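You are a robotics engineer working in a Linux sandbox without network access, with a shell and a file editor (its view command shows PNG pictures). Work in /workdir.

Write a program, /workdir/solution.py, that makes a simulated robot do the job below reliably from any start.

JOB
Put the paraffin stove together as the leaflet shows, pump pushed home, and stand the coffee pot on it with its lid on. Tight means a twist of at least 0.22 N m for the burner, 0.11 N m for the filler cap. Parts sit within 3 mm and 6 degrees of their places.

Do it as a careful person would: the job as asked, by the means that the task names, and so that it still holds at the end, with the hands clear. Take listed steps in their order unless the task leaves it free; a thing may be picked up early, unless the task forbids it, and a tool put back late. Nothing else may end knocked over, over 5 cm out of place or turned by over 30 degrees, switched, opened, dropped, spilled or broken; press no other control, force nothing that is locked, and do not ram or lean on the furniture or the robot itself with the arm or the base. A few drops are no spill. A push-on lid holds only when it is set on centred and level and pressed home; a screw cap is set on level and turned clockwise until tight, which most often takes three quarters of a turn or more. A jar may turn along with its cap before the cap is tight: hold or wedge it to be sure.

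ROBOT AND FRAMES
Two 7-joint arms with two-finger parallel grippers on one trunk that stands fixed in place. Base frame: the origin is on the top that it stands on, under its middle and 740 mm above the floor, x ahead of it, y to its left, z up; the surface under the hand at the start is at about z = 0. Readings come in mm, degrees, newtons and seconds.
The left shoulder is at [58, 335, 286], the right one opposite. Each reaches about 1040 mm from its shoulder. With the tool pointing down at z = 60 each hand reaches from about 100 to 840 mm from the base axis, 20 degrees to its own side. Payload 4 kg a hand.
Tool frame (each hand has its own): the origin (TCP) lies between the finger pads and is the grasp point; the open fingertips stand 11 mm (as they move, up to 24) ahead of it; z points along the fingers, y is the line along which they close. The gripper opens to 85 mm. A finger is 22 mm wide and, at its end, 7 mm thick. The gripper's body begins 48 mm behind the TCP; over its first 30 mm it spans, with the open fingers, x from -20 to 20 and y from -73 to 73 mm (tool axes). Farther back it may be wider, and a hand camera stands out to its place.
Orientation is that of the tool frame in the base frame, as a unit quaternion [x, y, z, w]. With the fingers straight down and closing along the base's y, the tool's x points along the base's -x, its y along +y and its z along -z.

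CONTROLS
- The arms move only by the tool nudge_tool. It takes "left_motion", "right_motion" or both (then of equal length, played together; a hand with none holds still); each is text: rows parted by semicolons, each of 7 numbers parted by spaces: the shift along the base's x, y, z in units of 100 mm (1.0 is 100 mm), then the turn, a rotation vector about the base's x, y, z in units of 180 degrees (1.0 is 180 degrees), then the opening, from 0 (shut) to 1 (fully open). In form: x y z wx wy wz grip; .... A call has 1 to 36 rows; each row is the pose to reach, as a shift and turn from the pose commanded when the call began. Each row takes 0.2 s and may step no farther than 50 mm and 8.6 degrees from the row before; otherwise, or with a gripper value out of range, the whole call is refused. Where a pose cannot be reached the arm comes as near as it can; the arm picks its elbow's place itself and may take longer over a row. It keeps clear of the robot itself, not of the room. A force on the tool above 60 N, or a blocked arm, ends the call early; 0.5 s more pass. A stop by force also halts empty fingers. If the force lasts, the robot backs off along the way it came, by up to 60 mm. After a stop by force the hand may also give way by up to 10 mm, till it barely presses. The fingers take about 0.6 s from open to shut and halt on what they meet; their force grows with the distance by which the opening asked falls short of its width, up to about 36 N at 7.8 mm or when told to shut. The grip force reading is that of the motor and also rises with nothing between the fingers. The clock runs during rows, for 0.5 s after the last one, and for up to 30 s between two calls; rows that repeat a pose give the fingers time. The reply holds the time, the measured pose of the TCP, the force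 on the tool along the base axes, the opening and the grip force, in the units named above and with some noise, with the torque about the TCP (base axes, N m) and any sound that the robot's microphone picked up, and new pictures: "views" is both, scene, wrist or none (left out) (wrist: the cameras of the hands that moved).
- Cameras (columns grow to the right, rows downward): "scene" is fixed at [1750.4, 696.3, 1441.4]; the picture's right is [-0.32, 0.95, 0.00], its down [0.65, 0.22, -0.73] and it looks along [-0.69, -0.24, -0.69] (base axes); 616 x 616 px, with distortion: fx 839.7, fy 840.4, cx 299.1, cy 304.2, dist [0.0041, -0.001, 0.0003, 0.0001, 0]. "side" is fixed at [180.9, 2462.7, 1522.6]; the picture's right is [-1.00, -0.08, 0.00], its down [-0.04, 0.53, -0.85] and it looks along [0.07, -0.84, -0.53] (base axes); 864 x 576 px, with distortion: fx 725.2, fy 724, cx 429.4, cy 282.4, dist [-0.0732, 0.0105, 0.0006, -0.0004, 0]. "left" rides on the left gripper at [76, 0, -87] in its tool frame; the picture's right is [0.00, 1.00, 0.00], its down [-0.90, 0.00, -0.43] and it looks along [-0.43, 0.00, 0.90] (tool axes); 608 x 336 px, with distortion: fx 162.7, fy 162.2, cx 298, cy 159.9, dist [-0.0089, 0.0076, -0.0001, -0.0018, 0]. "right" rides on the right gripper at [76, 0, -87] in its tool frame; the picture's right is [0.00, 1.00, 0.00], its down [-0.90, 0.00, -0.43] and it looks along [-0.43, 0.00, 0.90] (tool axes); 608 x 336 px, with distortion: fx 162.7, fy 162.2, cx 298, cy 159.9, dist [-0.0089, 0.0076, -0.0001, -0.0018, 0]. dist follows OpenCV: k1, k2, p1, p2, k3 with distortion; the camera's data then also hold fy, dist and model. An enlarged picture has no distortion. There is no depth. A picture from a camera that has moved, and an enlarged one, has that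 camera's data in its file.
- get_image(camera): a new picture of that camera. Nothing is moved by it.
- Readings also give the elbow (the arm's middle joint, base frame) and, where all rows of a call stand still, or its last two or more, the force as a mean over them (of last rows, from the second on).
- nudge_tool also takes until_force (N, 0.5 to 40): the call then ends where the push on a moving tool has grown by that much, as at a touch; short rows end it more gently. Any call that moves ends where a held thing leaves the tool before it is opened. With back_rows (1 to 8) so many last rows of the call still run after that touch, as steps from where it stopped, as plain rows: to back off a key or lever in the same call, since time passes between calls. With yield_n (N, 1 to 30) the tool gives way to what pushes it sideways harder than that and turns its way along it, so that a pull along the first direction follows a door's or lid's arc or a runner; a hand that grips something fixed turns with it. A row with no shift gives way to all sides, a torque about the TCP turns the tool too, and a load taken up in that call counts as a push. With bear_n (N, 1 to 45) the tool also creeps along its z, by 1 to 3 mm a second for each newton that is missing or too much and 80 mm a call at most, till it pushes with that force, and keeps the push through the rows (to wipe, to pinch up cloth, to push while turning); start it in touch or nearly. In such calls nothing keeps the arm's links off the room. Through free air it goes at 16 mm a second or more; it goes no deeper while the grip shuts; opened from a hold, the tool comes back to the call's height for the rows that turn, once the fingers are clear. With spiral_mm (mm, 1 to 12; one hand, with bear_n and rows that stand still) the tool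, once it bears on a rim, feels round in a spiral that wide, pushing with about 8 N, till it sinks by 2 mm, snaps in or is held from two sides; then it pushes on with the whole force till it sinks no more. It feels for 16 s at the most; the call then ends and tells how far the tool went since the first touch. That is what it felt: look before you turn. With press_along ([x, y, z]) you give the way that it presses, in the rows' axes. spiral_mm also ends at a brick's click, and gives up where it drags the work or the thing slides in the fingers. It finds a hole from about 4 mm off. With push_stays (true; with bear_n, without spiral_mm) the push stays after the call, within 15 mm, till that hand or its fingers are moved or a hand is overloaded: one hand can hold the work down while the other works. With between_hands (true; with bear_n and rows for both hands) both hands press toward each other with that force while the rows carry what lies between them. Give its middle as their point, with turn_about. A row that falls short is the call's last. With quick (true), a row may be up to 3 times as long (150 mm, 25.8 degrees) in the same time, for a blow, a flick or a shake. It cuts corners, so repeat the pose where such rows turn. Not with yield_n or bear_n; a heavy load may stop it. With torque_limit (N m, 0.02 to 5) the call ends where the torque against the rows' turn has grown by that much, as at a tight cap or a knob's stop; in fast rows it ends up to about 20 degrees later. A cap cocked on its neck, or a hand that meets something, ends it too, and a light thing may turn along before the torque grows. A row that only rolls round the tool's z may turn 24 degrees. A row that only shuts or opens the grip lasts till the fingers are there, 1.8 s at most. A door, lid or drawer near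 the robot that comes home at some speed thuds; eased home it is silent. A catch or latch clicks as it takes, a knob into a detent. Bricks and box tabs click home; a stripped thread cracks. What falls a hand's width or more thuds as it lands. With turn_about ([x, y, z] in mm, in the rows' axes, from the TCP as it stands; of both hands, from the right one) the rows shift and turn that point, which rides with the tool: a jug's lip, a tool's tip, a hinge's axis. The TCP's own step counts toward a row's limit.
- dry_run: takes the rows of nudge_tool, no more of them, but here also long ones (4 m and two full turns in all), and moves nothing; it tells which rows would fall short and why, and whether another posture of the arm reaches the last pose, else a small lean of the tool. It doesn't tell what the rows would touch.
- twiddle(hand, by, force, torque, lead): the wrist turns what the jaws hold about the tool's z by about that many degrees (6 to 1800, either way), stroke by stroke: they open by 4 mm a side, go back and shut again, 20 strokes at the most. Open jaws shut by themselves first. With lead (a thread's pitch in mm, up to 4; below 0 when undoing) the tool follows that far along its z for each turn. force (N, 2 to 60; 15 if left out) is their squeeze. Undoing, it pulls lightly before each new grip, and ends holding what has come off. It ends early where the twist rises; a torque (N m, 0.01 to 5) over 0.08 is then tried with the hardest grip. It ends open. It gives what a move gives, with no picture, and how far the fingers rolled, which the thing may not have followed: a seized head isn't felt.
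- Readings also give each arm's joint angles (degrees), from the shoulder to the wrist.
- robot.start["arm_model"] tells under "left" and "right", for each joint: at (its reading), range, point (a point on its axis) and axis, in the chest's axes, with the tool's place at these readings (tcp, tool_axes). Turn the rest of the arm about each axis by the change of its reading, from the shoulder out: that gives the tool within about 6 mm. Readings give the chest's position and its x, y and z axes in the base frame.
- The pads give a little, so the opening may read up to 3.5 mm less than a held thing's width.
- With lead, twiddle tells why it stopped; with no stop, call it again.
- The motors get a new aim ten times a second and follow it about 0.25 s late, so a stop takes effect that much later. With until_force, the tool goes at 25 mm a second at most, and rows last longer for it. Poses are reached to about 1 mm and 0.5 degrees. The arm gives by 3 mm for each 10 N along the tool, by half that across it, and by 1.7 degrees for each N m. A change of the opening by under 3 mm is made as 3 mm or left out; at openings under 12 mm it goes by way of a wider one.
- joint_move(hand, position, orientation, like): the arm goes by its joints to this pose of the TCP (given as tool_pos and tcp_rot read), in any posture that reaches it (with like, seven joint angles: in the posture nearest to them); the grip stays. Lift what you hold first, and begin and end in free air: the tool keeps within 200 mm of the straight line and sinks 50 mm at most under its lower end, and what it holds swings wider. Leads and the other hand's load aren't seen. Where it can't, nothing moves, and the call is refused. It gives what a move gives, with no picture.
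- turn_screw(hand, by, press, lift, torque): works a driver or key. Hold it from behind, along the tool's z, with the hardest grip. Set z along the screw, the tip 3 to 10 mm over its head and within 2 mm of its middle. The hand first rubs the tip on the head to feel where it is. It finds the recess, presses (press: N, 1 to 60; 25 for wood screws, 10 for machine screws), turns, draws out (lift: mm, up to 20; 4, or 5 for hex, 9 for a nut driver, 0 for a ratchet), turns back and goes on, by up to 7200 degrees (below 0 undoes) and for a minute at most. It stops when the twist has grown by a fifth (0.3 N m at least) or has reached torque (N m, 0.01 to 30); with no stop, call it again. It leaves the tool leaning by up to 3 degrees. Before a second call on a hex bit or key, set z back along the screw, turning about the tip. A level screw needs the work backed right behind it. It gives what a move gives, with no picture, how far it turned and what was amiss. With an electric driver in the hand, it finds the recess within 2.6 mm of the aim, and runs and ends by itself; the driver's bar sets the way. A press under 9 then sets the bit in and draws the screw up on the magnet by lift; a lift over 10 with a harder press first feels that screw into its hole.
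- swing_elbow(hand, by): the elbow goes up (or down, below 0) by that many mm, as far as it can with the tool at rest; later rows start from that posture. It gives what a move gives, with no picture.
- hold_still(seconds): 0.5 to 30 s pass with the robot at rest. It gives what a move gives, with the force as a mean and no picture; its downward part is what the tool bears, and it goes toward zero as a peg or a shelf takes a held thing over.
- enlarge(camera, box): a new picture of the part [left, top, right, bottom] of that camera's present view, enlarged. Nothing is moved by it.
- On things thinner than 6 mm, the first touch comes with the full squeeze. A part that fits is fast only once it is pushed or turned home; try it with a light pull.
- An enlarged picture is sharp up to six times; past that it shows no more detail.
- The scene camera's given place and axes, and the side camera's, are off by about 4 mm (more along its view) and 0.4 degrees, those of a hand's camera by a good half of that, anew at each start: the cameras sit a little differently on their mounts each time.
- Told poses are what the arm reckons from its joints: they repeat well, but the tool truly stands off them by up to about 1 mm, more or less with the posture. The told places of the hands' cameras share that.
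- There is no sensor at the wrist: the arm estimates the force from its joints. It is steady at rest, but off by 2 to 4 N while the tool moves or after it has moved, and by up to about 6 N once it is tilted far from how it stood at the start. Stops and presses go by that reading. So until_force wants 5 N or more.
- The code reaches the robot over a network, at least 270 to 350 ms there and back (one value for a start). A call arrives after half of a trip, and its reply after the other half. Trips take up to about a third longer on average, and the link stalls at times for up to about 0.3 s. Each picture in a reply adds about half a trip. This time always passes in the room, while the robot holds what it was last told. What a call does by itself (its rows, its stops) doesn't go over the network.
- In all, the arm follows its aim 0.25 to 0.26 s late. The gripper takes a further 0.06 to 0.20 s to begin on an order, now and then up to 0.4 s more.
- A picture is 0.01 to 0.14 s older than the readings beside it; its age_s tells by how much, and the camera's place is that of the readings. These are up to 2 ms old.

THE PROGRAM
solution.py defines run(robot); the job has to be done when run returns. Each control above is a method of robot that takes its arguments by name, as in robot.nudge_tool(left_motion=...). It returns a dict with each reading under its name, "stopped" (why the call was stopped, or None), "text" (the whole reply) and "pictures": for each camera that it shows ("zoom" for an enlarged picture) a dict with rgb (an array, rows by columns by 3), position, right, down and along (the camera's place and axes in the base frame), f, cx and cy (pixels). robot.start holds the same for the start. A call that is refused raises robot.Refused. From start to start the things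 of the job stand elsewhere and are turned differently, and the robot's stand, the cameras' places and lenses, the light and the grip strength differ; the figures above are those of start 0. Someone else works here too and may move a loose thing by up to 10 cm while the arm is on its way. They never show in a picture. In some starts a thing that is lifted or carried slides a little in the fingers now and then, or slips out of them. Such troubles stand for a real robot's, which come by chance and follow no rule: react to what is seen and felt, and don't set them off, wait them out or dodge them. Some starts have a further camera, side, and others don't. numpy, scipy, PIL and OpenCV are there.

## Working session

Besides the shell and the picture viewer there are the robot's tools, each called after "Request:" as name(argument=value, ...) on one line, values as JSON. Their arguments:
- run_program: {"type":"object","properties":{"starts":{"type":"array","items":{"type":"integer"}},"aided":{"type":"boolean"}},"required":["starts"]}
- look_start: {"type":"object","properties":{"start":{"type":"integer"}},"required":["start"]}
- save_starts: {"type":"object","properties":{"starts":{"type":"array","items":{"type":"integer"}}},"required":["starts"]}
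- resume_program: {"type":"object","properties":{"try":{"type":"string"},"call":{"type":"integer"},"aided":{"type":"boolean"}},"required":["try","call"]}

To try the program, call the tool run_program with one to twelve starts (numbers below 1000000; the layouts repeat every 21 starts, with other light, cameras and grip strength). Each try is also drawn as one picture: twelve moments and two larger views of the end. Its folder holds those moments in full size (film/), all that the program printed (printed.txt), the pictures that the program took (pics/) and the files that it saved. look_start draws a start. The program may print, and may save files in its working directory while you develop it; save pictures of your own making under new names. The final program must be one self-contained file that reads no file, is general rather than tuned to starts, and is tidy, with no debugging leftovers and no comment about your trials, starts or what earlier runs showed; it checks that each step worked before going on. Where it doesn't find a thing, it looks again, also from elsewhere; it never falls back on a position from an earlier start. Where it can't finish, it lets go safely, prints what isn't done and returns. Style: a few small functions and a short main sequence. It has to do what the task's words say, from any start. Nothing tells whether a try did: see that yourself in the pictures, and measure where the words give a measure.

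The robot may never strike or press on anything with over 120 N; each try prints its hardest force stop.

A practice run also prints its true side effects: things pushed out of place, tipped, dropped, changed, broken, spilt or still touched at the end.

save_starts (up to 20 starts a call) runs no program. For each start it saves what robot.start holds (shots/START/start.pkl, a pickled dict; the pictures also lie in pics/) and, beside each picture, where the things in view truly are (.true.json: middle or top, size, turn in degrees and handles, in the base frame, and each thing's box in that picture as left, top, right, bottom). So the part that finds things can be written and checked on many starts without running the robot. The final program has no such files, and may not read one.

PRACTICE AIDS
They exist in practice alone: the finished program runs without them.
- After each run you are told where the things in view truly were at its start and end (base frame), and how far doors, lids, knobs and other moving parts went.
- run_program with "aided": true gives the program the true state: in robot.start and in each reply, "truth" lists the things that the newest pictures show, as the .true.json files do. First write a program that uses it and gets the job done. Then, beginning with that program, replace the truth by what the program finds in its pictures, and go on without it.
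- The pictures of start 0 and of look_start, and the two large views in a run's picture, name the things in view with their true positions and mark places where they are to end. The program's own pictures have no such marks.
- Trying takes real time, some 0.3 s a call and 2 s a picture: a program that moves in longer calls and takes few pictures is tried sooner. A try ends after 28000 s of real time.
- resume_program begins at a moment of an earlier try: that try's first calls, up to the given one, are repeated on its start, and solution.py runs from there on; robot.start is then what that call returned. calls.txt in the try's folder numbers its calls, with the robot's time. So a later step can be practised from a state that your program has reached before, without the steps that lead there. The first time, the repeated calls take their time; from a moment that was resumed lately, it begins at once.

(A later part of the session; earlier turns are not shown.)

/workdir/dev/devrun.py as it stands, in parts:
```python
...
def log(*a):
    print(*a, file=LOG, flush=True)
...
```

```bash
cd /workdir; cat > dev/lg.sh <<'E'
# lg.sh run [pattern to drop]
grep -v "^#[0-9]" /workdir/runs/$1/log.txt | grep -v "${2:-zzzz}" | sed 's/ypr//g; s/  */ /g; s/\[ /[/g; s/ \]/]/g' | cut -c1-${W:-110}
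E
sh dev/lg.sh 019_start7 "located tank 0.[5-9]"; cat runs/019_start7/printed.txt | tail -5; tail -qn 5 tmp/mock_?.txt
```

```text
 mount [1.11 0.95 -0.63] [-0.02 0.04 -0.01] tank [378.8 35.83 0.] [-0.92 -0. 0.] 0.59 4
 mount [-1.19 0.75 -2.05] [-0.53 0.66 0.01] tank [378.87 35.92 0.] [-0.04 -0. 0.] 0.65 4
 located burner 0.62 [186.66 441.32 9.42] [-65.01 68.6 -6.23] moved [4.43 23.32 11.74] [-19.75 11.88 52.95] [0
###### pump
plan pump left 2.8 grasp 11 first 1.0 None
 located pump 0.47 [152.76 -142.2 20.9] [-141.91 89.9 -81.73] moved [-0.9 0.58 1.91] [-0.1 -0.01 1.17] [0.44 0
 located tank 0.43 [379.32 33.75 -0.17] [0.01 -0. 0.] moved [0.45 -2.17 -0.17] [0.05 -0. -0.] [0.43 0.43 0.28 
 located pump 0.56 [480.48 36.97 68.89] [44.44 89.43 44.07] moved [0.56 0.78 0.5] [0.48 -0.35 -0.66] [0.56 0.5
 located tank 0.48 [379.24 33.96 -0.2] [0.07 -0. 0.] moved [-0.08 0.21 -0.03] [0.06 -0. 0.] [0.48 0.48 0.48 0.
 located pump 0.53 [480.53 33.3 38.2] [-101.67 89.91 -101.63] moved [-0.21 -0.47 0.56] [-0.08 0.07 -0.1] [0.53
 located tank 0.09 [386.51 31.8 0.02] [1.72 -0. 0.] moved [7.26 -2.17 0.22] [1.64 0. 0.] [0. 0. 0.09 0.08]
 located pump 0.63 [475.52 33.82 34.05] [-172.09 87.96 -171.59] moved [3.15 -0.08 -4.52] [-0.19 2.01 0.46] [0.
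 located tank 0.00 [379.24 33.96 0.] [0.07 -0. 0.] moved [0. 0. 0.2] [0. 0. -0.] [0. 0. 0. 0.]
 located pump 0.51 [479.55 34.56 38.53] [156.24 89.39 156.42] moved [-0.09 0.98 -0.9] [0.25 0.27 0.17] [0.51 0
 push 12.1 1.4
 push 9.5 3.0
 push 9.5 6.7
 push 9.8 8.6
 push 9.4 11.1
 push 5.8 10.0
 push -4.1 3.4
 push -4.0 7.0
 push -4.2 8.8
 push -4.1 11.4
 push -4.6 14.3
 located tank 0.39 [378.6 33.21 -0.74] [1.13 -0. 0.] moved [-0.65 -0.75 -0.54] [1.06 -0. 0.] [0.39 0.39 0.39 0
 located pump 0.51 [405.52 33.83 37.54] [139.72 89.21 138.93] moved [0.26 -0.16 -0.73] [0.51 0.61 -0.72] [0.51
== pump off 0.3 mm 0.7 deg [-0.28 0.09 -0.07] [0.52 0.6 0.34]
###### filler cap
plan filler cap right 3.8 grasp 0 first 0.2 None
 located filler cap 0.69 [218.66 168.82 0.03] [161.97 0. -0.] moved [0.57 -0.68 0.03] [-0.03 0. -0.] [0.69 0.6
 located filler cap 0.68 [356. -12.64 126.6] [-119.13 0.1 -0.34] moved [-0.31 -0.1 0.26] [-0. 0.03 -0.25] [0.6
 located filler cap 0.69 [354.5 -12.59 95.1] [-119.13 -0.04 0.] moved [0.34 -0.01 0.3] [-0. -0.03 -0.16] [0.69
 located filler cap 0.66 [353.53 -12.08 94.84] [-119.13 0.07 -0.3] moved [0.3 -0.37 -0.47] [0. 0.11 -0.3] [0.6
 lowered 4.69
 twiddled 4.39 7.0 None
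 twiddled 3.89 14.0 None
 twiddled 3.39 17.0 None
 twiddled 2.89 19.0 None
 twiddled 2.39 20.0 None
 twiddled 1.89 20.0 None
 twiddled 1.39 20.0 None
 twiddled 0.89 20.0 None
 twiddled 0.39 -49.0 the twist at the wrist rose to the torque asked for
 twiddled 0 -69.0 the twist at the wrist rose to the torque asked for
 located filler cap 0.57 [354.94 -11.7 78.56] [2.35 0.39 -0.61] moved [-0.23 0.2 -0.29] [120.94 0.39 -0.61] [0
== filler cap off 0.5 mm 0.7 deg [-0.24 -0.36 0.34] [0.71 0.39 -0.61]
###### spirit cup
plan spirit cup left 0.5 grasp 0 first 0.3 None
 located spirit cup 0.69 [201.9 -57.16 -0.34] [49.05 0. 0.] moved [0.57 0.63 -0.34] [0.05 0. 0.] [0.69 0.69 0.
 located tank 0.45 [378.96 34.85 0.24] [0.91 -0. 0.] moved [1.21 -0.21 0.03] [-0.74 -0. 0.] [0.45 0.46 0.46 0.
 located spirit cup 0.67 [378.09 36. 144.07] [-133.4 0.28 0.08] moved [-0.94 -0.66 0.61] [0.04 0.28 0.08] [0.6
 located tank 0.45 [378.87 34.51 0.1] [0.81 -0. 0.] moved [-0.1 -0.34 -0.14] [-0.09 0. 0.] [0.45 0.45 0.44 0.4
 located spirit cup 0.64 [378.46 33.84 110.53] [-134.11 0.04 0.07] moved [0.59 0.53 -0.03] [-0.05 -0.1 -0.09] 
 lowered 0.04
 located tank 0.46 [378.91 34.75 0.24] [0.86 -0. 0.] moved [0.05 0.24 0.14] [0.05 0. 0.] [0.46 0.46 0.44 0.35]
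 located spirit cup 0.68 [379.01 35.07 90.94] [5.78 0.2 -0.25] moved [-0.51 -0.29 0.84] [139.97 0.2 -0.25] [0.
== spirit cup off 0.8 mm 0.3 deg [0.11 0.32 0.7] [4.92 0.2 -0.25]
###### burner
plan burner right 5.8 grasp 0 first 3.1 None
 located burner 0.72 [186.45 441.63 9.5] [-64.95 67.78 -5.57] moved [-0.21 -0.03 -0.32] [-0.07 -0.81 0.6] [0.7
 located burner 0.66 [378.71 34.65 143.13] [-59.05 0.76 -0.04] moved [-0.25 -0.06 0.56] [0.07 0.61 -0.04] [0.6
 located burner 0.70 [378.72 34.83 110.93] [-58.86 -0.09 -0.2] moved [-0.2 -0.38 0.5] [0.02 -0.19 -0.06] [0.7 
 located burner 0.74 [378.76 34.41 110.17] [-58.97 -0.25 0.06] moved [0.61 -0.29 -0.86] [0.05 -0.31 0.2] [0.74
 lowered 5.98
 twiddled 5.58 52.0 None
 twiddled 5.08 56.0 None
 twiddled 4.58 58.0 None
 twiddled 4.08 59.0 None
 twiddled 3.58 59.0 None
 twiddled 3.08 60.0 None
 twiddled 2.58 60.0 None
 twiddled 2.08 60.0 None
 twiddled 1.58 60.0 None
 twiddled 1.08 60.0 None
 twiddled 0.58 60.0 None
 twiddled 0.08 -35.0 the twist at the wrist rose to the torque asked for
 twiddled 0 -40.0 the twist at the wrist rose to the torque asked for
 located burner 0.65 [377.81 36.43 93.23] [2.64 0.33 -0.04] moved [-0.69 -0.09 0.04] [60.88 0.33 -0.04] [0.65 
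== burner off 0.6 mm 0.3 deg [-0.62 -0.21 0.34] [0.49 0.33 -0.04]
###### small cap
plan small cap left 1.0 grasp 0 first 0.2 None
 located small cap 0.49 [374.36 -109.87 0.03] [-164.01 -0. 0.] moved [0.58 -0.31 0.03] [-0.01 -0. 0.] [0.49 0.
 located tank 0.47 [378.87 35.94 0.47] [2.45 -0. 0.] moved [0.43 -0.74 0.58] [0.3 -0. -0.] [0.47 0.47 0.47 0.4
 located small cap 0.74 [379.46 36.03 190.98] [-87.67 -0.38 -0.14] moved [0.56 0.92 1.35] [0.01 -0.37 -0.13] [
 located tank 0.44 [378.77 36.2 0.19] [2.11 -0. 0.] moved [-0.09 0.26 -0.28] [-0.34 -0. 0.] [0.44 0.44 0.45 0.
 located small cap 0.73 [379.07 36.57 158.05] [-87.65 0.01 -0.07] moved [-0.63 0.06 -0.53] [0.02 0.05 -0.06] [
 lowered 0.57
 located tank 0.46 [378.67 36.1 0.43] [1.72 -0. 0.] moved [-0.1 -0.1 0.24] [-0.39 -0. 0.] [0.46 0.46 0.44 0.46
 located small cap 0.70 [378.45 36.21 137.87] [1.68 0.22 0.15] moved [-0.02 -0.31 0.68] [89.57 0.22 0.15] [0.7
== small cap off 0.5 mm 0.3 deg [-0.21 0.12 0.44] [-0.04 0.22 0.15]
###### large cap
plan large cap right 0.6 grasp 0 first 0.2 None
 located large cap 0.65 [158.62 117.2 0.11] [35.1 0. -0.] moved [-0.2 0.38 0.11] [0.1 0. -0.] [0.65 0.65 0.65 
 located large cap 0.73 [378.87 36.72 198.06] [136.62 0.18 -0.05] moved [0.55 0.02 -0.05] [-0.01 0.13 -0.02] [
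 located large cap 0.68 [379.21 35.95 165.96] [137.11 0.21 -0.08] moved [0.12 0.01 0.4] [-0. 0.03 0.08] [0.68 
 lowered 0.24
 located large cap 0.75 [378.38 36.28 136.95] [2.32 -0.1 0.1] moved [-0.17 0.12 0.02] [-135. -0.1 0.1] [0.75 0
== large cap off 0.3 mm 0.1 deg [-0.21 -0.1 0.13] [-0.02 -0.1 0.1]
###### leg
plan leg left 0.4 grasp 0 first 0.3 None
 located leg 0.47 [409.69 320.44 18.14] [-148.03 -2.31 0.28] moved [-1.59 1.09 0.23] [0.97 0.69 0.33] [0.47 0.
 located tank 0.45 [378.67 35.98 -1.46] [1.81 -0. 0.] moved [0.06 -0.4 -1.28] [-0.52 -0. 0.] [0.45 0.45 0.46 0
 located leg 0.61 [421.95 118.91 95.98] [63.31 -0.45 -0.24] moved [2.33 -0.11 -0.5] [0.71 -0.4 -0.33] [0.61 0.
 located tank 0.43 [378.59 35.97 -1.6] [1.69 -0. 0.] moved [-0.08 -0.01 -0.14] [-0.12 -0. 0.] [0.43 0.43 0.41 
 located leg 0.60 [423.07 113.94 62.45] [62.08 0.52 -0.75] moved [-1.1 -2.11 -1.09] [0.36 0.41 -0.7] [0.6 0.6 
 lowered -0.22
 located tank 0.43 [378.76 36.01 -1.42] [1.67 -0. 0.] moved [0.17 0.04 0.18] [-0.02 -0. 0.] [0.43 0.43 0.42 0.
 located leg 0.59 [421.14 117.56 18.62] [61.33 -1.25 0.29] moved [1.01 1.23 0.21] [-0.36 -1.25 0.29] [0.59 0.6
== leg off 1.5 mm 1.3 deg [0.89 1.4 0.04] [-0.34 -1.25 0.29]
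###### leg
plan leg left 0.4 grasp 0 first 0.3 None
 located leg 0.53 [434.45 277.29 18.22] [-148.5 -2.77 0.18] moved [-0.58 0.82 0.25] [0.5 0.23 0.21] [0.53 0.37
 located tank 0.44 [378.98 36.64 0.77] [1.53 -0. 0.] moved [0.24 0.62 2.19] [-0.14 -0. -0.] [0.44 0.44 0.43 0.
 located leg 0.66 [286.92 35.01 96.07] [-177.37 -0.22 -0.99] moved [0.91 -0.98 1.08] [0.85 -0.33 -0.99] [0.66 
 located tank 0.43 [378.87 36.49 0.83] [1.56 -0. 0.] moved [-0.11 -0.15 0.07] [0.03 -0. 0.] [0.43 0.43 0.43 0.
 located leg 0.64 [288.03 35.27 66.19] [-178.08 -0.15 -0.21] moved [0.04 -0.54 0.63] [0.21 -0.02 -0.14] [0.64 
 lowered 0.66
 located tank 0.43 [378.91 36.65 0.8] [1.56 -0. 0.] moved [0.04 0.16 -0.03] [-0. -0. 0.] [0.43 0.43 0.41 0.35]
 located leg 0.60 [287.69 32.72 21.04] [-179.1 -0.75 0.42] moved [0.25 1.29 0.21] [-0.66 -0.75 0.42] [0.6 0.6 
== leg off 1.4 mm 1.1 deg [0.29 1.45 0.24] [-0.66 -0.75 0.42]
###### leg
plan leg left 0.8 grasp 9 first 0.6 None
 located leg 0.63 [458.83 234.94 18.29] [-147.94 -2.95 0.01] moved [0.33 -0.32 0.28] [1.06 0.04 0.06] [0.63 0.
 located leg 0.64 [425.43 -40.1 96.83] [-58.6 -0.09 0.12] moved [-1.7 -0.1 -0.79] [-0.21 -0.03 0.24] [0.64 0.6
 located leg 0.70 [425.81 -40.97 63.82] [-57.39 0.46 -0.39] moved [0.12 0.11 -0.31] [0.79 0.45 -0.46] [0.7 0.7
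 lowered -0.6
 located leg 0.63 [425.31 -41.24 19.15] [-57.82 -1.13 0.01] moved [-0.15 -0.09 0.01] [0.45 -1.13 0.] [0.63 0.6
== leg off 1.9 mm 1.2 deg [-0.19 -0.1 -0.01] [0.44 -1.13 0.]
###### ring
plan ring left 0.5 grasp 0 first 0.2 None
 located ring 0.68 [343.19 560.56 0.4] [-151.07 -0. 0.] moved [0.05 0.47 0.4] [-0.07 -0. 0.] [0.68 0.68 0.57 0
 located ring 0.53 [378.4 36. 223.51] [-162.74 0.73 -0.32] moved [-1.04 -0.15 0.8] [0.35 0.78 -0.49] [0.53 0.5
 located ring 0.48 [379.06 35.78 191.52] [-163.36 0.32 0.14] moved [-1.12 0.62 -0.77] [-0.13 0.15 0.28] [0.48 
 lowered 0.82
 located tank 0.49 [378.22 35.79 0.06] [1.68 -0. -0.] moved [-0.21 0.01 0.42] [0.01 0. -0.] [0.49 0.49 0.35 0.
 located ring 0.50 [377.5 36.24 176.63] [1.23 -0.53 0.04] moved [0.76 -0.7 1.] [164.56 -0.53 0.04] [0.5 0.5 0.
== ring off 1.0 mm 0.5 deg [-0.71 0.47 0.57] [-0.45 -0.53 0.04]
###### pot
plan pot right 0.7 grasp 36 first 0.3 None
 located pot 0.58 [450.33 -336.7 0.84] [104.62 -0. -0.] moved [1.43 0.34 0.84] [0.62 -0. -0.] [0.58 0.58 0.42 
FAILED the pot is not where it was
FAILED pot the pot is not where it was
      row out of range left [-27.   2.   0. 141.  -0.  37.  87.]
      row out of range left [-27.   2.   0. 141.  -0.  37.  87.]
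8 32s 144 | pump R2.1 [55,0.6] [65,0.5] | fill Linf FAILED(neither hand can take the filler cap to its place) | spir R1.0 [75,0.6] | burn L14.5> L7.7 [55,0.1] [55,0.5] | smal R1.7 [65,0.1] | larg L1.5 [65,0.3] | leg L0.8 [55,0.1] | leg L0.6 [55,0.1] | leg L2.4 [35,0.1] | ring L0.5 [45,0.4] | pot L0.7 [75,0.1] | lid L0.5 [65,0.1]
9 31s 146 | pump R3.5 [55,0.1] [55,0.1] | fill R2.4 [65,0.0] [65,0.0] | spir R2.4 [65,0.5] | burn R14.3> L2.1 [55,0.0] [65,0.0] | smal R1.0 [65,0.0] | larg R0.6 [65,0.0] | leg L0.4 [55,0.2] | leg L0.4 [55,0.2] | leg L0.3 [55,0.4] | ring L0.5 [55,0.0] | pot L7.9> L0.7 [75,0.0] | lid L0.5 [65,0.0]
10 40s 174 | pump R5.3 [55,0.0] [55,0.3] | fill R3.1 [55,0.7] [55,0.7] | spir R0.7 [65,0.1] | burn L12.8> R2.3 [55,0.5] [55,0.5] | smal L1.7 [65,0.1] | larg L0.6 [45,0.7] | leg L1.8 [55,0.1] | leg L0.4 [55,0.1] | leg L0.3 [55,0.1] | ring R1.7 [55,0.2] | pot R0.7 [75,0.1] | lid L0.5 [65,0.3]
16 63s 169 | pump R4.3 [45,0.3] [45,0.4] | fill R7.6> L3.6 [65,0.1] [65,0.1] | spir R0.5 [65,0.1] | burn L14.8> L2.0 [55,0.1] [45,0.1] | smal L1.0 [65,0.1] | larg L0.6 [65,0.1] | leg L1.6 [55,0.3] | leg L0.4 [55,0.3] | leg L0.5 [55,0.1] | ring L0.5 [35,0.4] | pot L0.7 [75,0.2] | lid L0.5 [65,0.3]
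17 32s 134 | pump Linf FAILED(neither hand can take the pump to its place) | fill R3.2 [55,0.0] [65,0.2] | spir L0.5 [65,0.0] | burn L11.6> R2.7 [55,0.6] [55,0.6] | smal R1.3 [65,0.2] | larg L0.6 [75,0.5] | leg L1.0 [55,0.0] | leg R0.4 [55,0.2] | leg L0.3 [55,0.0] | ring R0.5 [35,0.3] | pot R0.7 [75,0.5] | lid L0.5 [65,0.0]
18 36s 134 | pump Linf FAILED(neither hand can take the pump to its place) | fill L5.7 [55,0.1] [65,0.1] | spir L1.2 [65,0.2] | burn R10.9> L2.2 [35,0.5] [35,0.2] | smal L1.0 [65,0.1] | larg L0.7 [65,0.3] | leg R1.1 [NO VIEW] [NO VIEW] [NO VIEW] | leg R1.2 [55,0.0] | leg L0.9 [55,0.6] | ring L0.5 [75,0.8] | pot L1.0 [75,0.4] | lid L0.5 [65,0.3]
19 14s 149 | pump L2.4 [55,0.1] [55,0.1] | fill R3.1 [65,0.1] [65,0.1] | spir R0.5 [65,0.3] | burn L5.0 [55,0.1] [65,0.2] | smal R1.3 [65,0.1] | larg R0.6 [65,0.1] | leg R4.3 [55,0.1] | leg L0.4 [55,0.1] | leg L0.3 [55,0.3] | ring L0.5 [55,0.1] | pot R0.7 [75,0.2] | lid L0.5 [65,0.3]
20 24s 150 | pump Linf FAILED(neither hand can take the pump to its place) | fill L6.0 [55,0.0] [45,0.0] | spir L0.5 [65,0.0] | burn R10.0> L3.4 [45,0.2] [65,0.2] | smal L1.0 [65,0.0] | larg L0.6 [65,0.0] | leg L0.4 [55,0.0] | leg L0.4 [55,0.0] | leg L0.3 [55,0.2] | ring L0.5 [45,0.4] | pot L1.3 [75,0.4] | lid L0.5 [65,0.2]
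```

```bash
cd /workdir; wc -l dev/*.py; tail -30 runs/019_start7/log.txt
```

```text
   21 dev/a1.py
   44 dev/base0.py
   57 dev/dbg.py
   68 dev/devrun.py
   44 dev/e1.py
   24 dev/e2.py
   26 dev/e3.py
   44 dev/e4.py
   28 dev/e5.py
   22 dev/e6.py
  151 dev/geo.py
   11 dev/head.py
    1 dev/lib.py
   71 dev/look.py
   33 dev/main.py
  190 dev/manip.py
   67 dev/mock.py
   12 dev/mont.py
  347 dev/motion.py
   25 dev/par.py
  101 dev/parts.py
  132 dev/plan.py
   18 dev/stack.py
   25 dev/truth.py
  173 dev/vision.py
   30 dev/x.py
 1765 total
#483 t=None enlarge {'camera': 'right', 'box': [132, 0, 463, 183]} 
   located tank 0.53 [378.43  35.79  -0.36] ypr [ 1.67 -0.   -0.  ] moved [ 0.37 -0.03 -0.48] ypr [ 0.01  0.   -0.  ] [0.53 0.53 0.43 0.37]
   located ring 0.48 [379.06  35.78 191.52] ypr [-163.36    0.32    0.14] moved [-1.12  0.62 -0.77] ypr [-0.13  0.15  0.28] [0.48 0.48 0.29 0.28]
#484 t=1261.3 nudge_tool  L p=[433.8, 37.5, 210.4] F=[1.2, -1.2, -2.2] T=[0.27, -0.02, -0.02] w=46.8 
#485 t=1264.1 nudge_tool {'until_force': 9} L p=[434.1, 37.1, 199.3] F=[1.6, -1.1, -1.4] T=[0.28, 0.09, 0.11] w=46.8 stopped in row 9 (left hand): the force on the tool changed by as much as was asked; the commanded pose now lies on the row's line, as far along as the tool got
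   lowered 0.82
#486 t=1265.6 nudge_tool  L p=[434.2, 37.0, 199.7] F=[1.6, -0.9, -0.7] T=[0.23, 0.23, 0.01] w=67.7 
#487 t=1267.7 nudge_tool  L p=[434.7, 38.1, 269.5] F=[1.7, -0.5, -0.9] T=[0.21, 0.33, -0.02] w=67.7 
#488 t=None enlarge {'camera': 'left', 'box': [214, 68, 475, 213]} 
#489 t=None enlarge {'camera': 'left', 'box': [210, 67, 476, 214]} 
#490 t=None enlarge {'camera': 'right', 'box': [221, 58, 373, 142]} 
#491 t=None enlarge {'camera': 'right', 'box': [132, 0, 464, 183]} 
   located tank 0.49 [378.22  35.79   0.06] ypr [ 1.68 -0.   -0.  ] moved [-0.21  0.01  0.42] ypr [ 0.01  0.   -0.  ] [0.49 0.49 0.35 0.33]
   located ring 0.50 [377.5   36.24 176.63] ypr [ 1.23 -0.53  0.04] moved [ 0.76 -0.7   1.  ] ypr [164.56  -0.53   0.04] [0.5 0.5 0.5 0.4]
== ring off 1.0 mm 0.5 deg [-0.71  0.47  0.57] ypr [-0.45 -0.53  0.04]
###### pot
plan pot right 0.7 grasp 36 first 0.3 None
#492 t=1279.4 joint_move  L p=[486.9, 414.5, 446.9] F=[2.3, -1.6, -1.0] T=[0.36, 0.35, -0.02] w=67.7 q=[-10, 10, 2, 71, -1, 90, 27] 
#493 t=1282.5 joint_move  L p=[222.7, 612.9, 594.9] F=[0.5, -0.4, -0.4] T=[0.09, 0.25, 0.03] w=67.7 q=[-58, -5, 3, 60, 0, 105, 0] 
#494 t=1283.7 nudge_tool  R p=[280.6, 35.4, 325.3] F=[-0.8, -2.2, 0.0] T=[-0.02, -0.18, 0.13] w=85.1 
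#495 t=1286.7 joint_move  R p=[417.5, -152.1, 233.8] F=[0.7, -1.0, 0.6] T=[0.08, 0.11, -0.05] w=85.1 q=[47, 22, -1, 102, 31, 69, 95] 
#496 t=1289.5 joint_move  R p=[441.1, -347.8, 162.2] F=[0.0, 0.4, 0.0] T=[-0.09, 0.08, 0.0] w=85.1 q=[6, 31, -1, 98, 13, 68, 120] 
#497 t=None enlarge {'camera': 'right', 'box': [202, 59, 494, 221]} 
   located pot 0.58 [ 450.33 -336.7     0.84] ypr [104.62  -0.    -0.  ] moved [1.43 0.34 0.84] ypr [ 0.62 -0.   -0.  ] [0.58 0.58 0.42 0.58]
#498 t=1292.0 nudge_tool  R p=[430.6, -356.3, 125.0] F=[0.6, -0.7, 0.5] T=[0.19, 0.33, 0.09] w=22.0 
#499 t=1294.3 nudge_tool {'until_force': 12} R p=[423.7, -363.3, 96.9] F=[0.7, -1.1, -0.7] T=[-0.01, 0.37, 0.05] w=22.0 
#500 t=1295.8 nudge_tool  R p=[423.6, -363.6, 96.8] F=[0.6, -2.4, -0.4] T=[0.05, 0.3, -0.03] w=4.3 
#501 t=1297.0 nudge_tool  R p=[423.5, -363.6, 96.8] F=[0.2, -1.7, -0.5] T=[0.01, 0.32, 0.03] w=22.0 
#502 t=1298.9 nudge_tool  R p=[440.6, -346.2, 162.6] F=[0.2, -1.2, -0.2] T=[0.2, 0.15, -0.13] w=22.0 
FAILED the pot is not where it was
```

```bash
cd /workdir; cat dev/head.py dev/geo.py dev/vision.py
```

```text
from collections import namedtuple
from contextlib import suppress
from copy import copy
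from functools import cache

import cv2
import numpy as np
from numpy.linalg import inv, norm
from scipy.spatial import ConvexHull, cKDTree
from scipy.spatial.transform import Rotation as Rot

# ---------------------------------------------------------------- geometry

X, Y, Z = np.eye(3)


def unit(v):
    return v / (np.linalg.norm(v, axis=-1, keepdims=True) + 1e-12)


def frame(p=(0, 0, 0), R=np.eye(3)):
    T = np.eye(4)
    T[:3, :3], T[:3, 3] = R, p
    return T


def shift(x=0, y=0, z=0):
    return frame((x, y, z))


def turn(axis, degrees):
    return frame(R=Rot.from_rotvec(unit(np.asarray(axis, float)) * np.radians(degrees)).as_matrix())


def apply(T, points):
    return np.asarray(points, float) @ T[:3, :3].T + T[:3, 3]


def grid(x=0, y=0, z=0, step=2):
    """Shifts in those steps, up to those distances either way."""
    axes = [np.arange(-(reach // step), reach // step + 1) * step for reach in (x, y, z)]
    return np.array([frame(p) for p in np.stack(np.meshgrid(*axes), -1).reshape(-1, 3)])


def turns(axis, reach, step):
    """Turns in those steps, up to that angle either way."""
    return np.array([turn(axis, angle) for angle in np.arange(-(reach // step), reach // step + 1) * step])


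def product(A, B):
    """Each pose of A followed by each of B."""
    return (A[:, None] @ B).reshape(-1, 4, 4)


def twisted(T, v):
    """T after a small shift v[:3] and turn v[3:] (radians) in its own axes."""
    return T @ frame(v[:3], Rot.from_rotvec(v[3:]).as_matrix())


def between(A, B, fraction):
    swing = Rot.from_matrix(B[:3, :3] @ A[:3, :3].T).as_rotvec()
    return frame(A[:3, 3] + fraction * (B[:3, 3] - A[:3, 3]), Rot.from_rotvec(fraction * swing).as_matrix() @ A[:3, :3])


def apart(A, B):
    """Distance (mm) and angle (degrees) between two poses."""
    return norm(A[:3, 3] - B[:3, 3]), np.degrees(Rot.from_matrix(A[:3, :3].T @ B[:3, :3]).magnitude())


def tilt(T):
    """Degrees by which the z axis of a pose (or of each of an array of poses) is off the vertical."""
    return np.degrees(np.arccos(np.minimum(1, np.abs(T[..., 2, 2]))))


def lathe(*profile, n=32):
    """Corners of a round body from its (radius, height) pairs."""
    a = np.arange(n) * 2 * np.pi / n
    return np.vstack([np.c_[r * np.cos(a), r * np.sin(a), np.full(n, z)] for r, z in profile])


def box(x0, x1, y0, y1, z0, z1):
    return np.array([(x, y, z) for x in (x0, x1) for y in (y0, y1) for z in (z0, z1)], float)


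def plate(outline, thickness):
    return np.array([(x, y, z) for x, z in outline for y in (-thickness / 2, thickness / 2)], float)


def rod(a, b, r0, r1=None):
    a, b = np.asarray(a, float), np.asarray(b, float)
    R = Rot.align_vectors([b - a], [Z])[0].as_matrix()
    return apply(frame(a, R), lathe((r0, 0), (r1 or r0, np.linalg.norm(b - a)), n=12))


def oblong(x0, x1, y0, y1, z):
    return np.array([(x0, y0, z), (x1, y0, z), (x1, y1, z), (x0, y1, z)], float)


def surface_points(a, b, c):
    n = int(max(norm(b - a), norm(c - a), norm(c - b)) / 4) + 1
    i, j = np.triu_indices(n + 1)
    return a + np.outer(i / n, b - a) + np.outer(1 - j / n, c - a)


def thinned(points, cell):
    return points[np.unique(np.floor(points / cell), axis=0, return_index=True)[1]]


class Shape:
    """A thing made of convex pieces; loops are further edges on upward faces (holes, rims)."""

    def __init__(self, pieces, loops=(), step=1.5, symmetric=False):
        self.pieces, self.loops, self.planes, edges, skin = list(pieces), list(loops), [], [], []
        for corners in pieces:
            hull = ConvexHull(corners)
            skin += [surface_points(*corners[face]) for face in hull.simplices]
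            self.planes.append(np.unique(hull.equations.round(4), axis=0))
            normals = hull.equations[:, :3]
            for i, (face, others) in enumerate(zip(hull.simplices, hull.neighbors)):
                for k, j in enumerate(others):
                    if j > i and normals[i] @ normals[j] < 0.9999:
                        edges.append((*corners[np.delete(face, k)], normals[i], normals[j]))
        for loop in loops:
            up = unit(np.cross(loop, np.roll(loop, -1, 0)).sum(0))
            edges += [(a, b, up, 0 * up) for a, b in zip(loop, np.roll(loop, -1, 0))]
        a, b, n1, n2 = np.array(edges).transpose(1, 0, 2)
        length = np.linalg.norm(b - a, axis=1)
        count = np.maximum(1, np.rint(length / step)).astype(int)
        of = np.repeat(np.arange(len(a)), count)
        along = np.concatenate([(np.arange(c) + 0.5) / c for c in count])[:, None]
        self.points, self.tangents = a[of] + along * (b - a)[of], unit(b - a)[of]
        self.n1, self.n2, self.length = n1[of], n2[of], (length / count)[of]
        self.crease = (self.n1 * self.n2).sum(1) < 0.6
        self.corners, self.skin = np.vstack(pieces), thinned(np.vstack(skin), 4)
        low, high = self.corners.min(0), self.corners.max(0)
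        self.middle, self.symmetric = (low + high) / 2, symmetric
        self.marks = np.array([low, high, low * [1, 0, 0] + high * [0, 1, 1]]) * ([0, 0, 1] if symmetric else 1)

    def joined(self, other, *poses):
        """This shape together with another one in each of the poses."""
        return Shape(self.pieces + [apply(pose, piece) for pose in poses for piece in other.pieces],
                     self.loops + [apply(pose, loop) for pose in poses for loop in other.loops])

    def hides(self, eye, points):
        """Which points lie behind or within the shape, seen from the eye (all in its own frame)."""
        hidden = np.zeros(len(points), bool)
        for planes in self.planes:
            start = planes[:, :3] @ eye + planes[:, 3] + 0.15
            rate = (points - eye) @ planes[:, :3].T
            t = -start / np.where(np.abs(rate) < 1e-9, 1e-9, rate)
            enter = np.where(rate <= -1e-9, t, 0).max(1)
            hidden |= enter < np.minimum(1, np.where(rate > -1e-9, t, 1).min(1))
        return hidden

    def edges(self, eye):
        """Indices of the edge points that the eye sees, and which of them are on an outline."""
        ray = unit(eye - self.points)
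        f1, f2 = (ray * self.n1).sum(1), (ray * self.n2).sum(1)
        outline = f1 * f2 < 0
        index = np.flatnonzero(outline | (self.crease & (np.maximum(f1, f2) > 0.1)))
        index = index[~self.hides(eye, self.points[index])]
        return index, outline[index]
# ---------------------------------------------------------------- fitting shapes to pictures

class View:
    """An enlarged picture from a hand's camera; mount is that camera's correction (shared, 4 x 4)."""

    def __init__(self, picture, mount):
        axes = np.c_[picture["right"], picture["down"], picture["along"]]
        self.told = frame(picture["position"], Rot.from_matrix(axes).as_matrix())
        self.mount, self.f, self.centre = mount, picture["f"], np.array([picture["cx"], picture["cy"]])
        self.rgb = picture["rgb"]
        lab = cv2.cvtColor(np.float32(self.rgb) / 255, cv2.COLOR_RGB2Lab)
        self.lab = cv2.GaussianBlur(lab, (0, 0), 0.7)
        self.size = np.array(self.rgb.shape[1::-1])
        self.blockers, self.fingers = [], []

    @property
    def pose(self):
        return self.told @ self.mount

    def project(self, points):
        local = apply(inv(self.pose), points)
        return self.centre + self.f * local[..., :2] / np.maximum(local[..., 2:], 1)

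    def within(self, pixels, margin=3):
        return ((pixels > margin) & (pixels < self.size - 1 - margin)).all(-1)

    def open_pixels(self):
        """A mask of the pixels that lie inside the picture's border and don't show the fingers."""
        mask = np.zeros(self.size[::-1], np.uint8)
        mask[2:-2, 2:-2] = 1
        for piece in self.fingers:
            cv2.fillConvexPoly(mask, cv2.convexHull(np.int32(self.project(piece).clip(-1e4, 1e4))), 0)
        return mask

    def clear(self, points):
        """Which points are in the picture and not behind something known."""
        clear = self.within(self.project(points))
        for shape, pose in self.blockers:
            clear[clear] = ~shape.hides(apply(inv(pose), self.pose[:3, 3]), apply(inv(pose), points[clear]))
        return clear


def pick_from(image, pixels):
    """Interpolated values of an image at an array (n, m, 2) of pixels."""
    return cv2.remap(image, np.float32(pixels), None, cv2.INTER_LINEAR, borderMode=cv2.BORDER_REPLICATE)


class Trace:
    """The edge points of a shape in one view, and the picture's edges near each of them."""

    def __init__(self, shape, pose, view, reach):
        eye = apply(inv(pose), view.pose[:3, 3])
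        index, outline = shape.edges(eye)
        keep = view.clear(apply(pose, shape.points[index]))
        index, outline = index[keep], outline[keep]
        self.view, self.local = view, shape.points[index]
        world = apply(pose, self.local)
        self.pixels = view.project(world)
        self.scale = view.f / max(30, apply(inv(view.pose), pose[:3, 3])[2])
        step = view.project(apply(pose, self.local + 0.1 * shape.tangents[index])) - self.pixels
        self.tangent = unit(step)
        self.normal = self.tangent[:, ::-1] * [1, -1]
        self.weight = shape.length[index] * norm(step, axis=1) * 10 / self.scale * np.where(outline, 1, 0.5)
        self.offsets = self.strength = np.zeros((0, 1))
        if len(index):
            self.find_edges(int(reach * self.scale) + 3)

    def find_edges(self, half):
        s = np.arange(-half, half + 1.0)
        line = self.pixels[:, None] + s[:, None] * self.normal[:, None]
        lab = sum(pick_from(self.view.lab, line + k * self.tangent[:, None]) for k in (-2, -1, 0, 1, 2)) / 5
        g = norm(lab[:, 2:] - lab[:, :-2], axis=2) / 2
        before, here, after = g[:, :-2], g[:, 1:-1], g[:, 2:]
        peak = (here > before) & (here >= after)
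        self.offsets = s[2:-2] + 0.5 * (before - after) / np.minimum(before - 2 * here + after, -1e-6) * peak
        self.strength = peak * here ** 2 / (here ** 2 + 1.5 ** 2) * (0.7 + 0.3 * here / (here + 5))

    def residuals(self, pose, sigma):
        """Distance (px) from each point to the edges near it, and how well each is matched (0 to 1)."""
        moved = ((self.view.project(apply(pose, self.local)) - self.pixels) * self.normal).sum(1)
        gap = self.offsets - moved[:, None]
        near = self.strength * np.exp(-0.5 * (gap / max(0.8, sigma * self.scale)) ** 2)
        return (near * gap).sum(1) / (near.sum(1) + 1e-9), near.max(1)

    def slopes(self, pose):
        """How the points move along their normals with a twist of the shape, and of the camera."""
        camera = self.view.pose
        p = apply(inv(camera) @ pose, self.local)
        g = np.c_[self.normal, -(self.normal * p[:, :2]).sum(1) / p[:, 2]] * self.view.f / p[:, 2:]
        h = g @ camera[:3, :3].T @ pose[:3, :3]
        return np.c_[h, np.cross(self.local, h)], -np.c_[g, np.cross(p, g)]


def refine(shape, pose, views, spread, reach=2.0, mount=None, about=None):
    """Fits a pose to the views; spread is how far (mm, degrees) each of its six freedoms may be off, in its own axes
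    or in those of the pose "about". With mount, that camera correction is fitted as well.
    Gives the pose and the share of its edges that were found."""
    spread = np.r_[spread, np.multiply([3, 3, 3, 0.3, 0.3, 0.3], mount is not None)]
    axes = np.eye(12)
    if about is not None:
        own = inv(about) @ pose
        axes[:3, :3] = axes[3:6, 3:6] = own[:3, :3]
        axes[:3, 3:6] = np.cross(own[:3, 3], own[:3, :3].T).T
    axes /= (spread * np.tile([1, 1, 1] + [np.pi / 180] * 3, 2) + 1e-5)[:, None]
    prior, total = axes.T @ axes, np.zeros(12)
    for start, end in ((reach / 2, reach / 4), (reach / 4, 0.2)):
        traces = [t for t in (Trace(shape, pose, view, 2.5 * start) for view in views) if len(t.local)]
        for sigma in np.geomspace(start, end, 8):
            H, b = prior, -prior @ total
            for trace in traces:
                gap, match = trace.residuals(pose, sigma)
                J = np.hstack(trace.slopes(pose))
                w = trace.weight * match / (match + 0.2) / (3 * trace.scale * max(sigma, 0.3)) ** 2
                H, b = H + J.T @ (J * w[:, None]), b + J.T @ (w * gap)
            step = np.linalg.solve(H, b)
            total += step
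            pose = twisted(pose, step[:6])
            if mount is not None:
                mount[:] = twisted(mount, step[6:])
    found = sum(t.weight @ t.residuals(pose, 0.4)[1] for t in traces)
    return pose, found / (sum(t.weight.sum() for t in traces) + 10)


def edge_maps(view, blur):
    """For each of eight directions, how clear an edge runs that way within blur pixels of each pixel."""
    lab = cv2.GaussianBlur(view.lab, (0, 0), max(0.3, blur / 4))
    gx, gy = (cv2.Sobel(lab, cv2.CV_32F, dx, 1 - dx) / 8 for dx in (1, 0))
    xx, yy, xy = (gx * gx).sum(2), (gy * gy).sum(2), (gx * gy).sum(2)
    power, across = np.hypot(xx - yy, 2 * xy), np.arctan2(2 * xy, xx - yy)
    strength = power / (power + 1.5 ** 2) * (0.7 + 0.3 * power / (power + 25))
    strength *= power > 0.5 * cv2.dilate(power, np.ones((3, 3)))
    disc = cv2.getStructuringElement(cv2.MORPH_ELLIPSE, (2 * round(blur) + 1,) * 2)
    maps = np.array([cv2.dilate(strength * np.maximum(0, -np.cos(across - k * np.pi / 4)) ** 3, disc) for k in range(8)], np.float32)
    maps -= 0.5 * np.roll(maps, 4, 0)
    return np.array([cv2.GaussianBlur(m, (0, 0), blur / 2) for m in maps])


def matches(shape, poses, view, maps, count):
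    """How well about count of the shape's edge points lie on edges of the view, in each of many poses."""
    local = np.float32(inv(view.pose) @ poses)
    eyes = -np.einsum("nji,nj->ni", local[:, :3, :3], local[:, :3, 3])
    _, first, group = np.unique(np.round(7 * unit(eyes - shape.middle)) @ [1, 20, 400], return_index=True, return_inverse=True)
    scores = np.zeros(len(poses))
    for g, i in enumerate(first):
        index, outline = shape.edges(eyes[i])
        weight = np.cumsum(shape.length[index] * np.where(outline, 1, 0.5))
        index = index[np.searchsorted(weight, (np.arange(count) + 0.5) / count * weight[-1])]
        members = np.flatnonzero(group == g)
        for part in np.array_split(members, 1 + len(members) * count // 200000):
            R = local[part, :3, :3]
            p, t = R @ np.float32(shape.points[index].T) + local[part, :3, 3:], R @ np.float32(shape.tangents[index].T)
            u, v = p[:, 0] / np.maximum(p[:, 2], 1), p[:, 1] / np.maximum(p[:, 2], 1)
            way = np.rint(np.arctan2(t[:, 1] - v * t[:, 2], t[:, 0] - u * t[:, 2]) * (8 / np.pi)).astype(int) % 8
            u, v = (np.clip(np.rint(view.f * w + c), 0, n - 1).astype(int) for w, c, n in zip((u, v), view.centre, view.size))
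            scores[part] = maps[way, v, u].mean(1)
    return scores


def search(shape, poses, views, slack, number):
    """That number of unlike poses which suit the views best, from many that lie about slack mm apart."""
    maps = []
    for view in views:
        distance = np.median(norm(poses[:, :3, 3] - view.pose[:3, 3], axis=1))
        maps.append(edge_maps(view, max(1, 0.5 * slack * view.f / distance)) * view.open_pixels())
    for count, kept in ((24, max(1500, len(poses) // 15)), (150, 1500)):
        scores = sum(matches(shape, poses, view, m, count) for view, m in zip(views, maps))
        poses = poses[np.argsort(-scores)[:kept]]
    marks, best = poses[:, :3, :3] @ shape.marks.T + poses[:, :3, 3:], []
    while len(poses) and len(best) < number:
        best.append(poses[0])
        unlike = norm(marks - marks[0], axis=1).max(1) > 2 * slack
        poses, marks = poses[unlike], marks[unlike]
    return best
```

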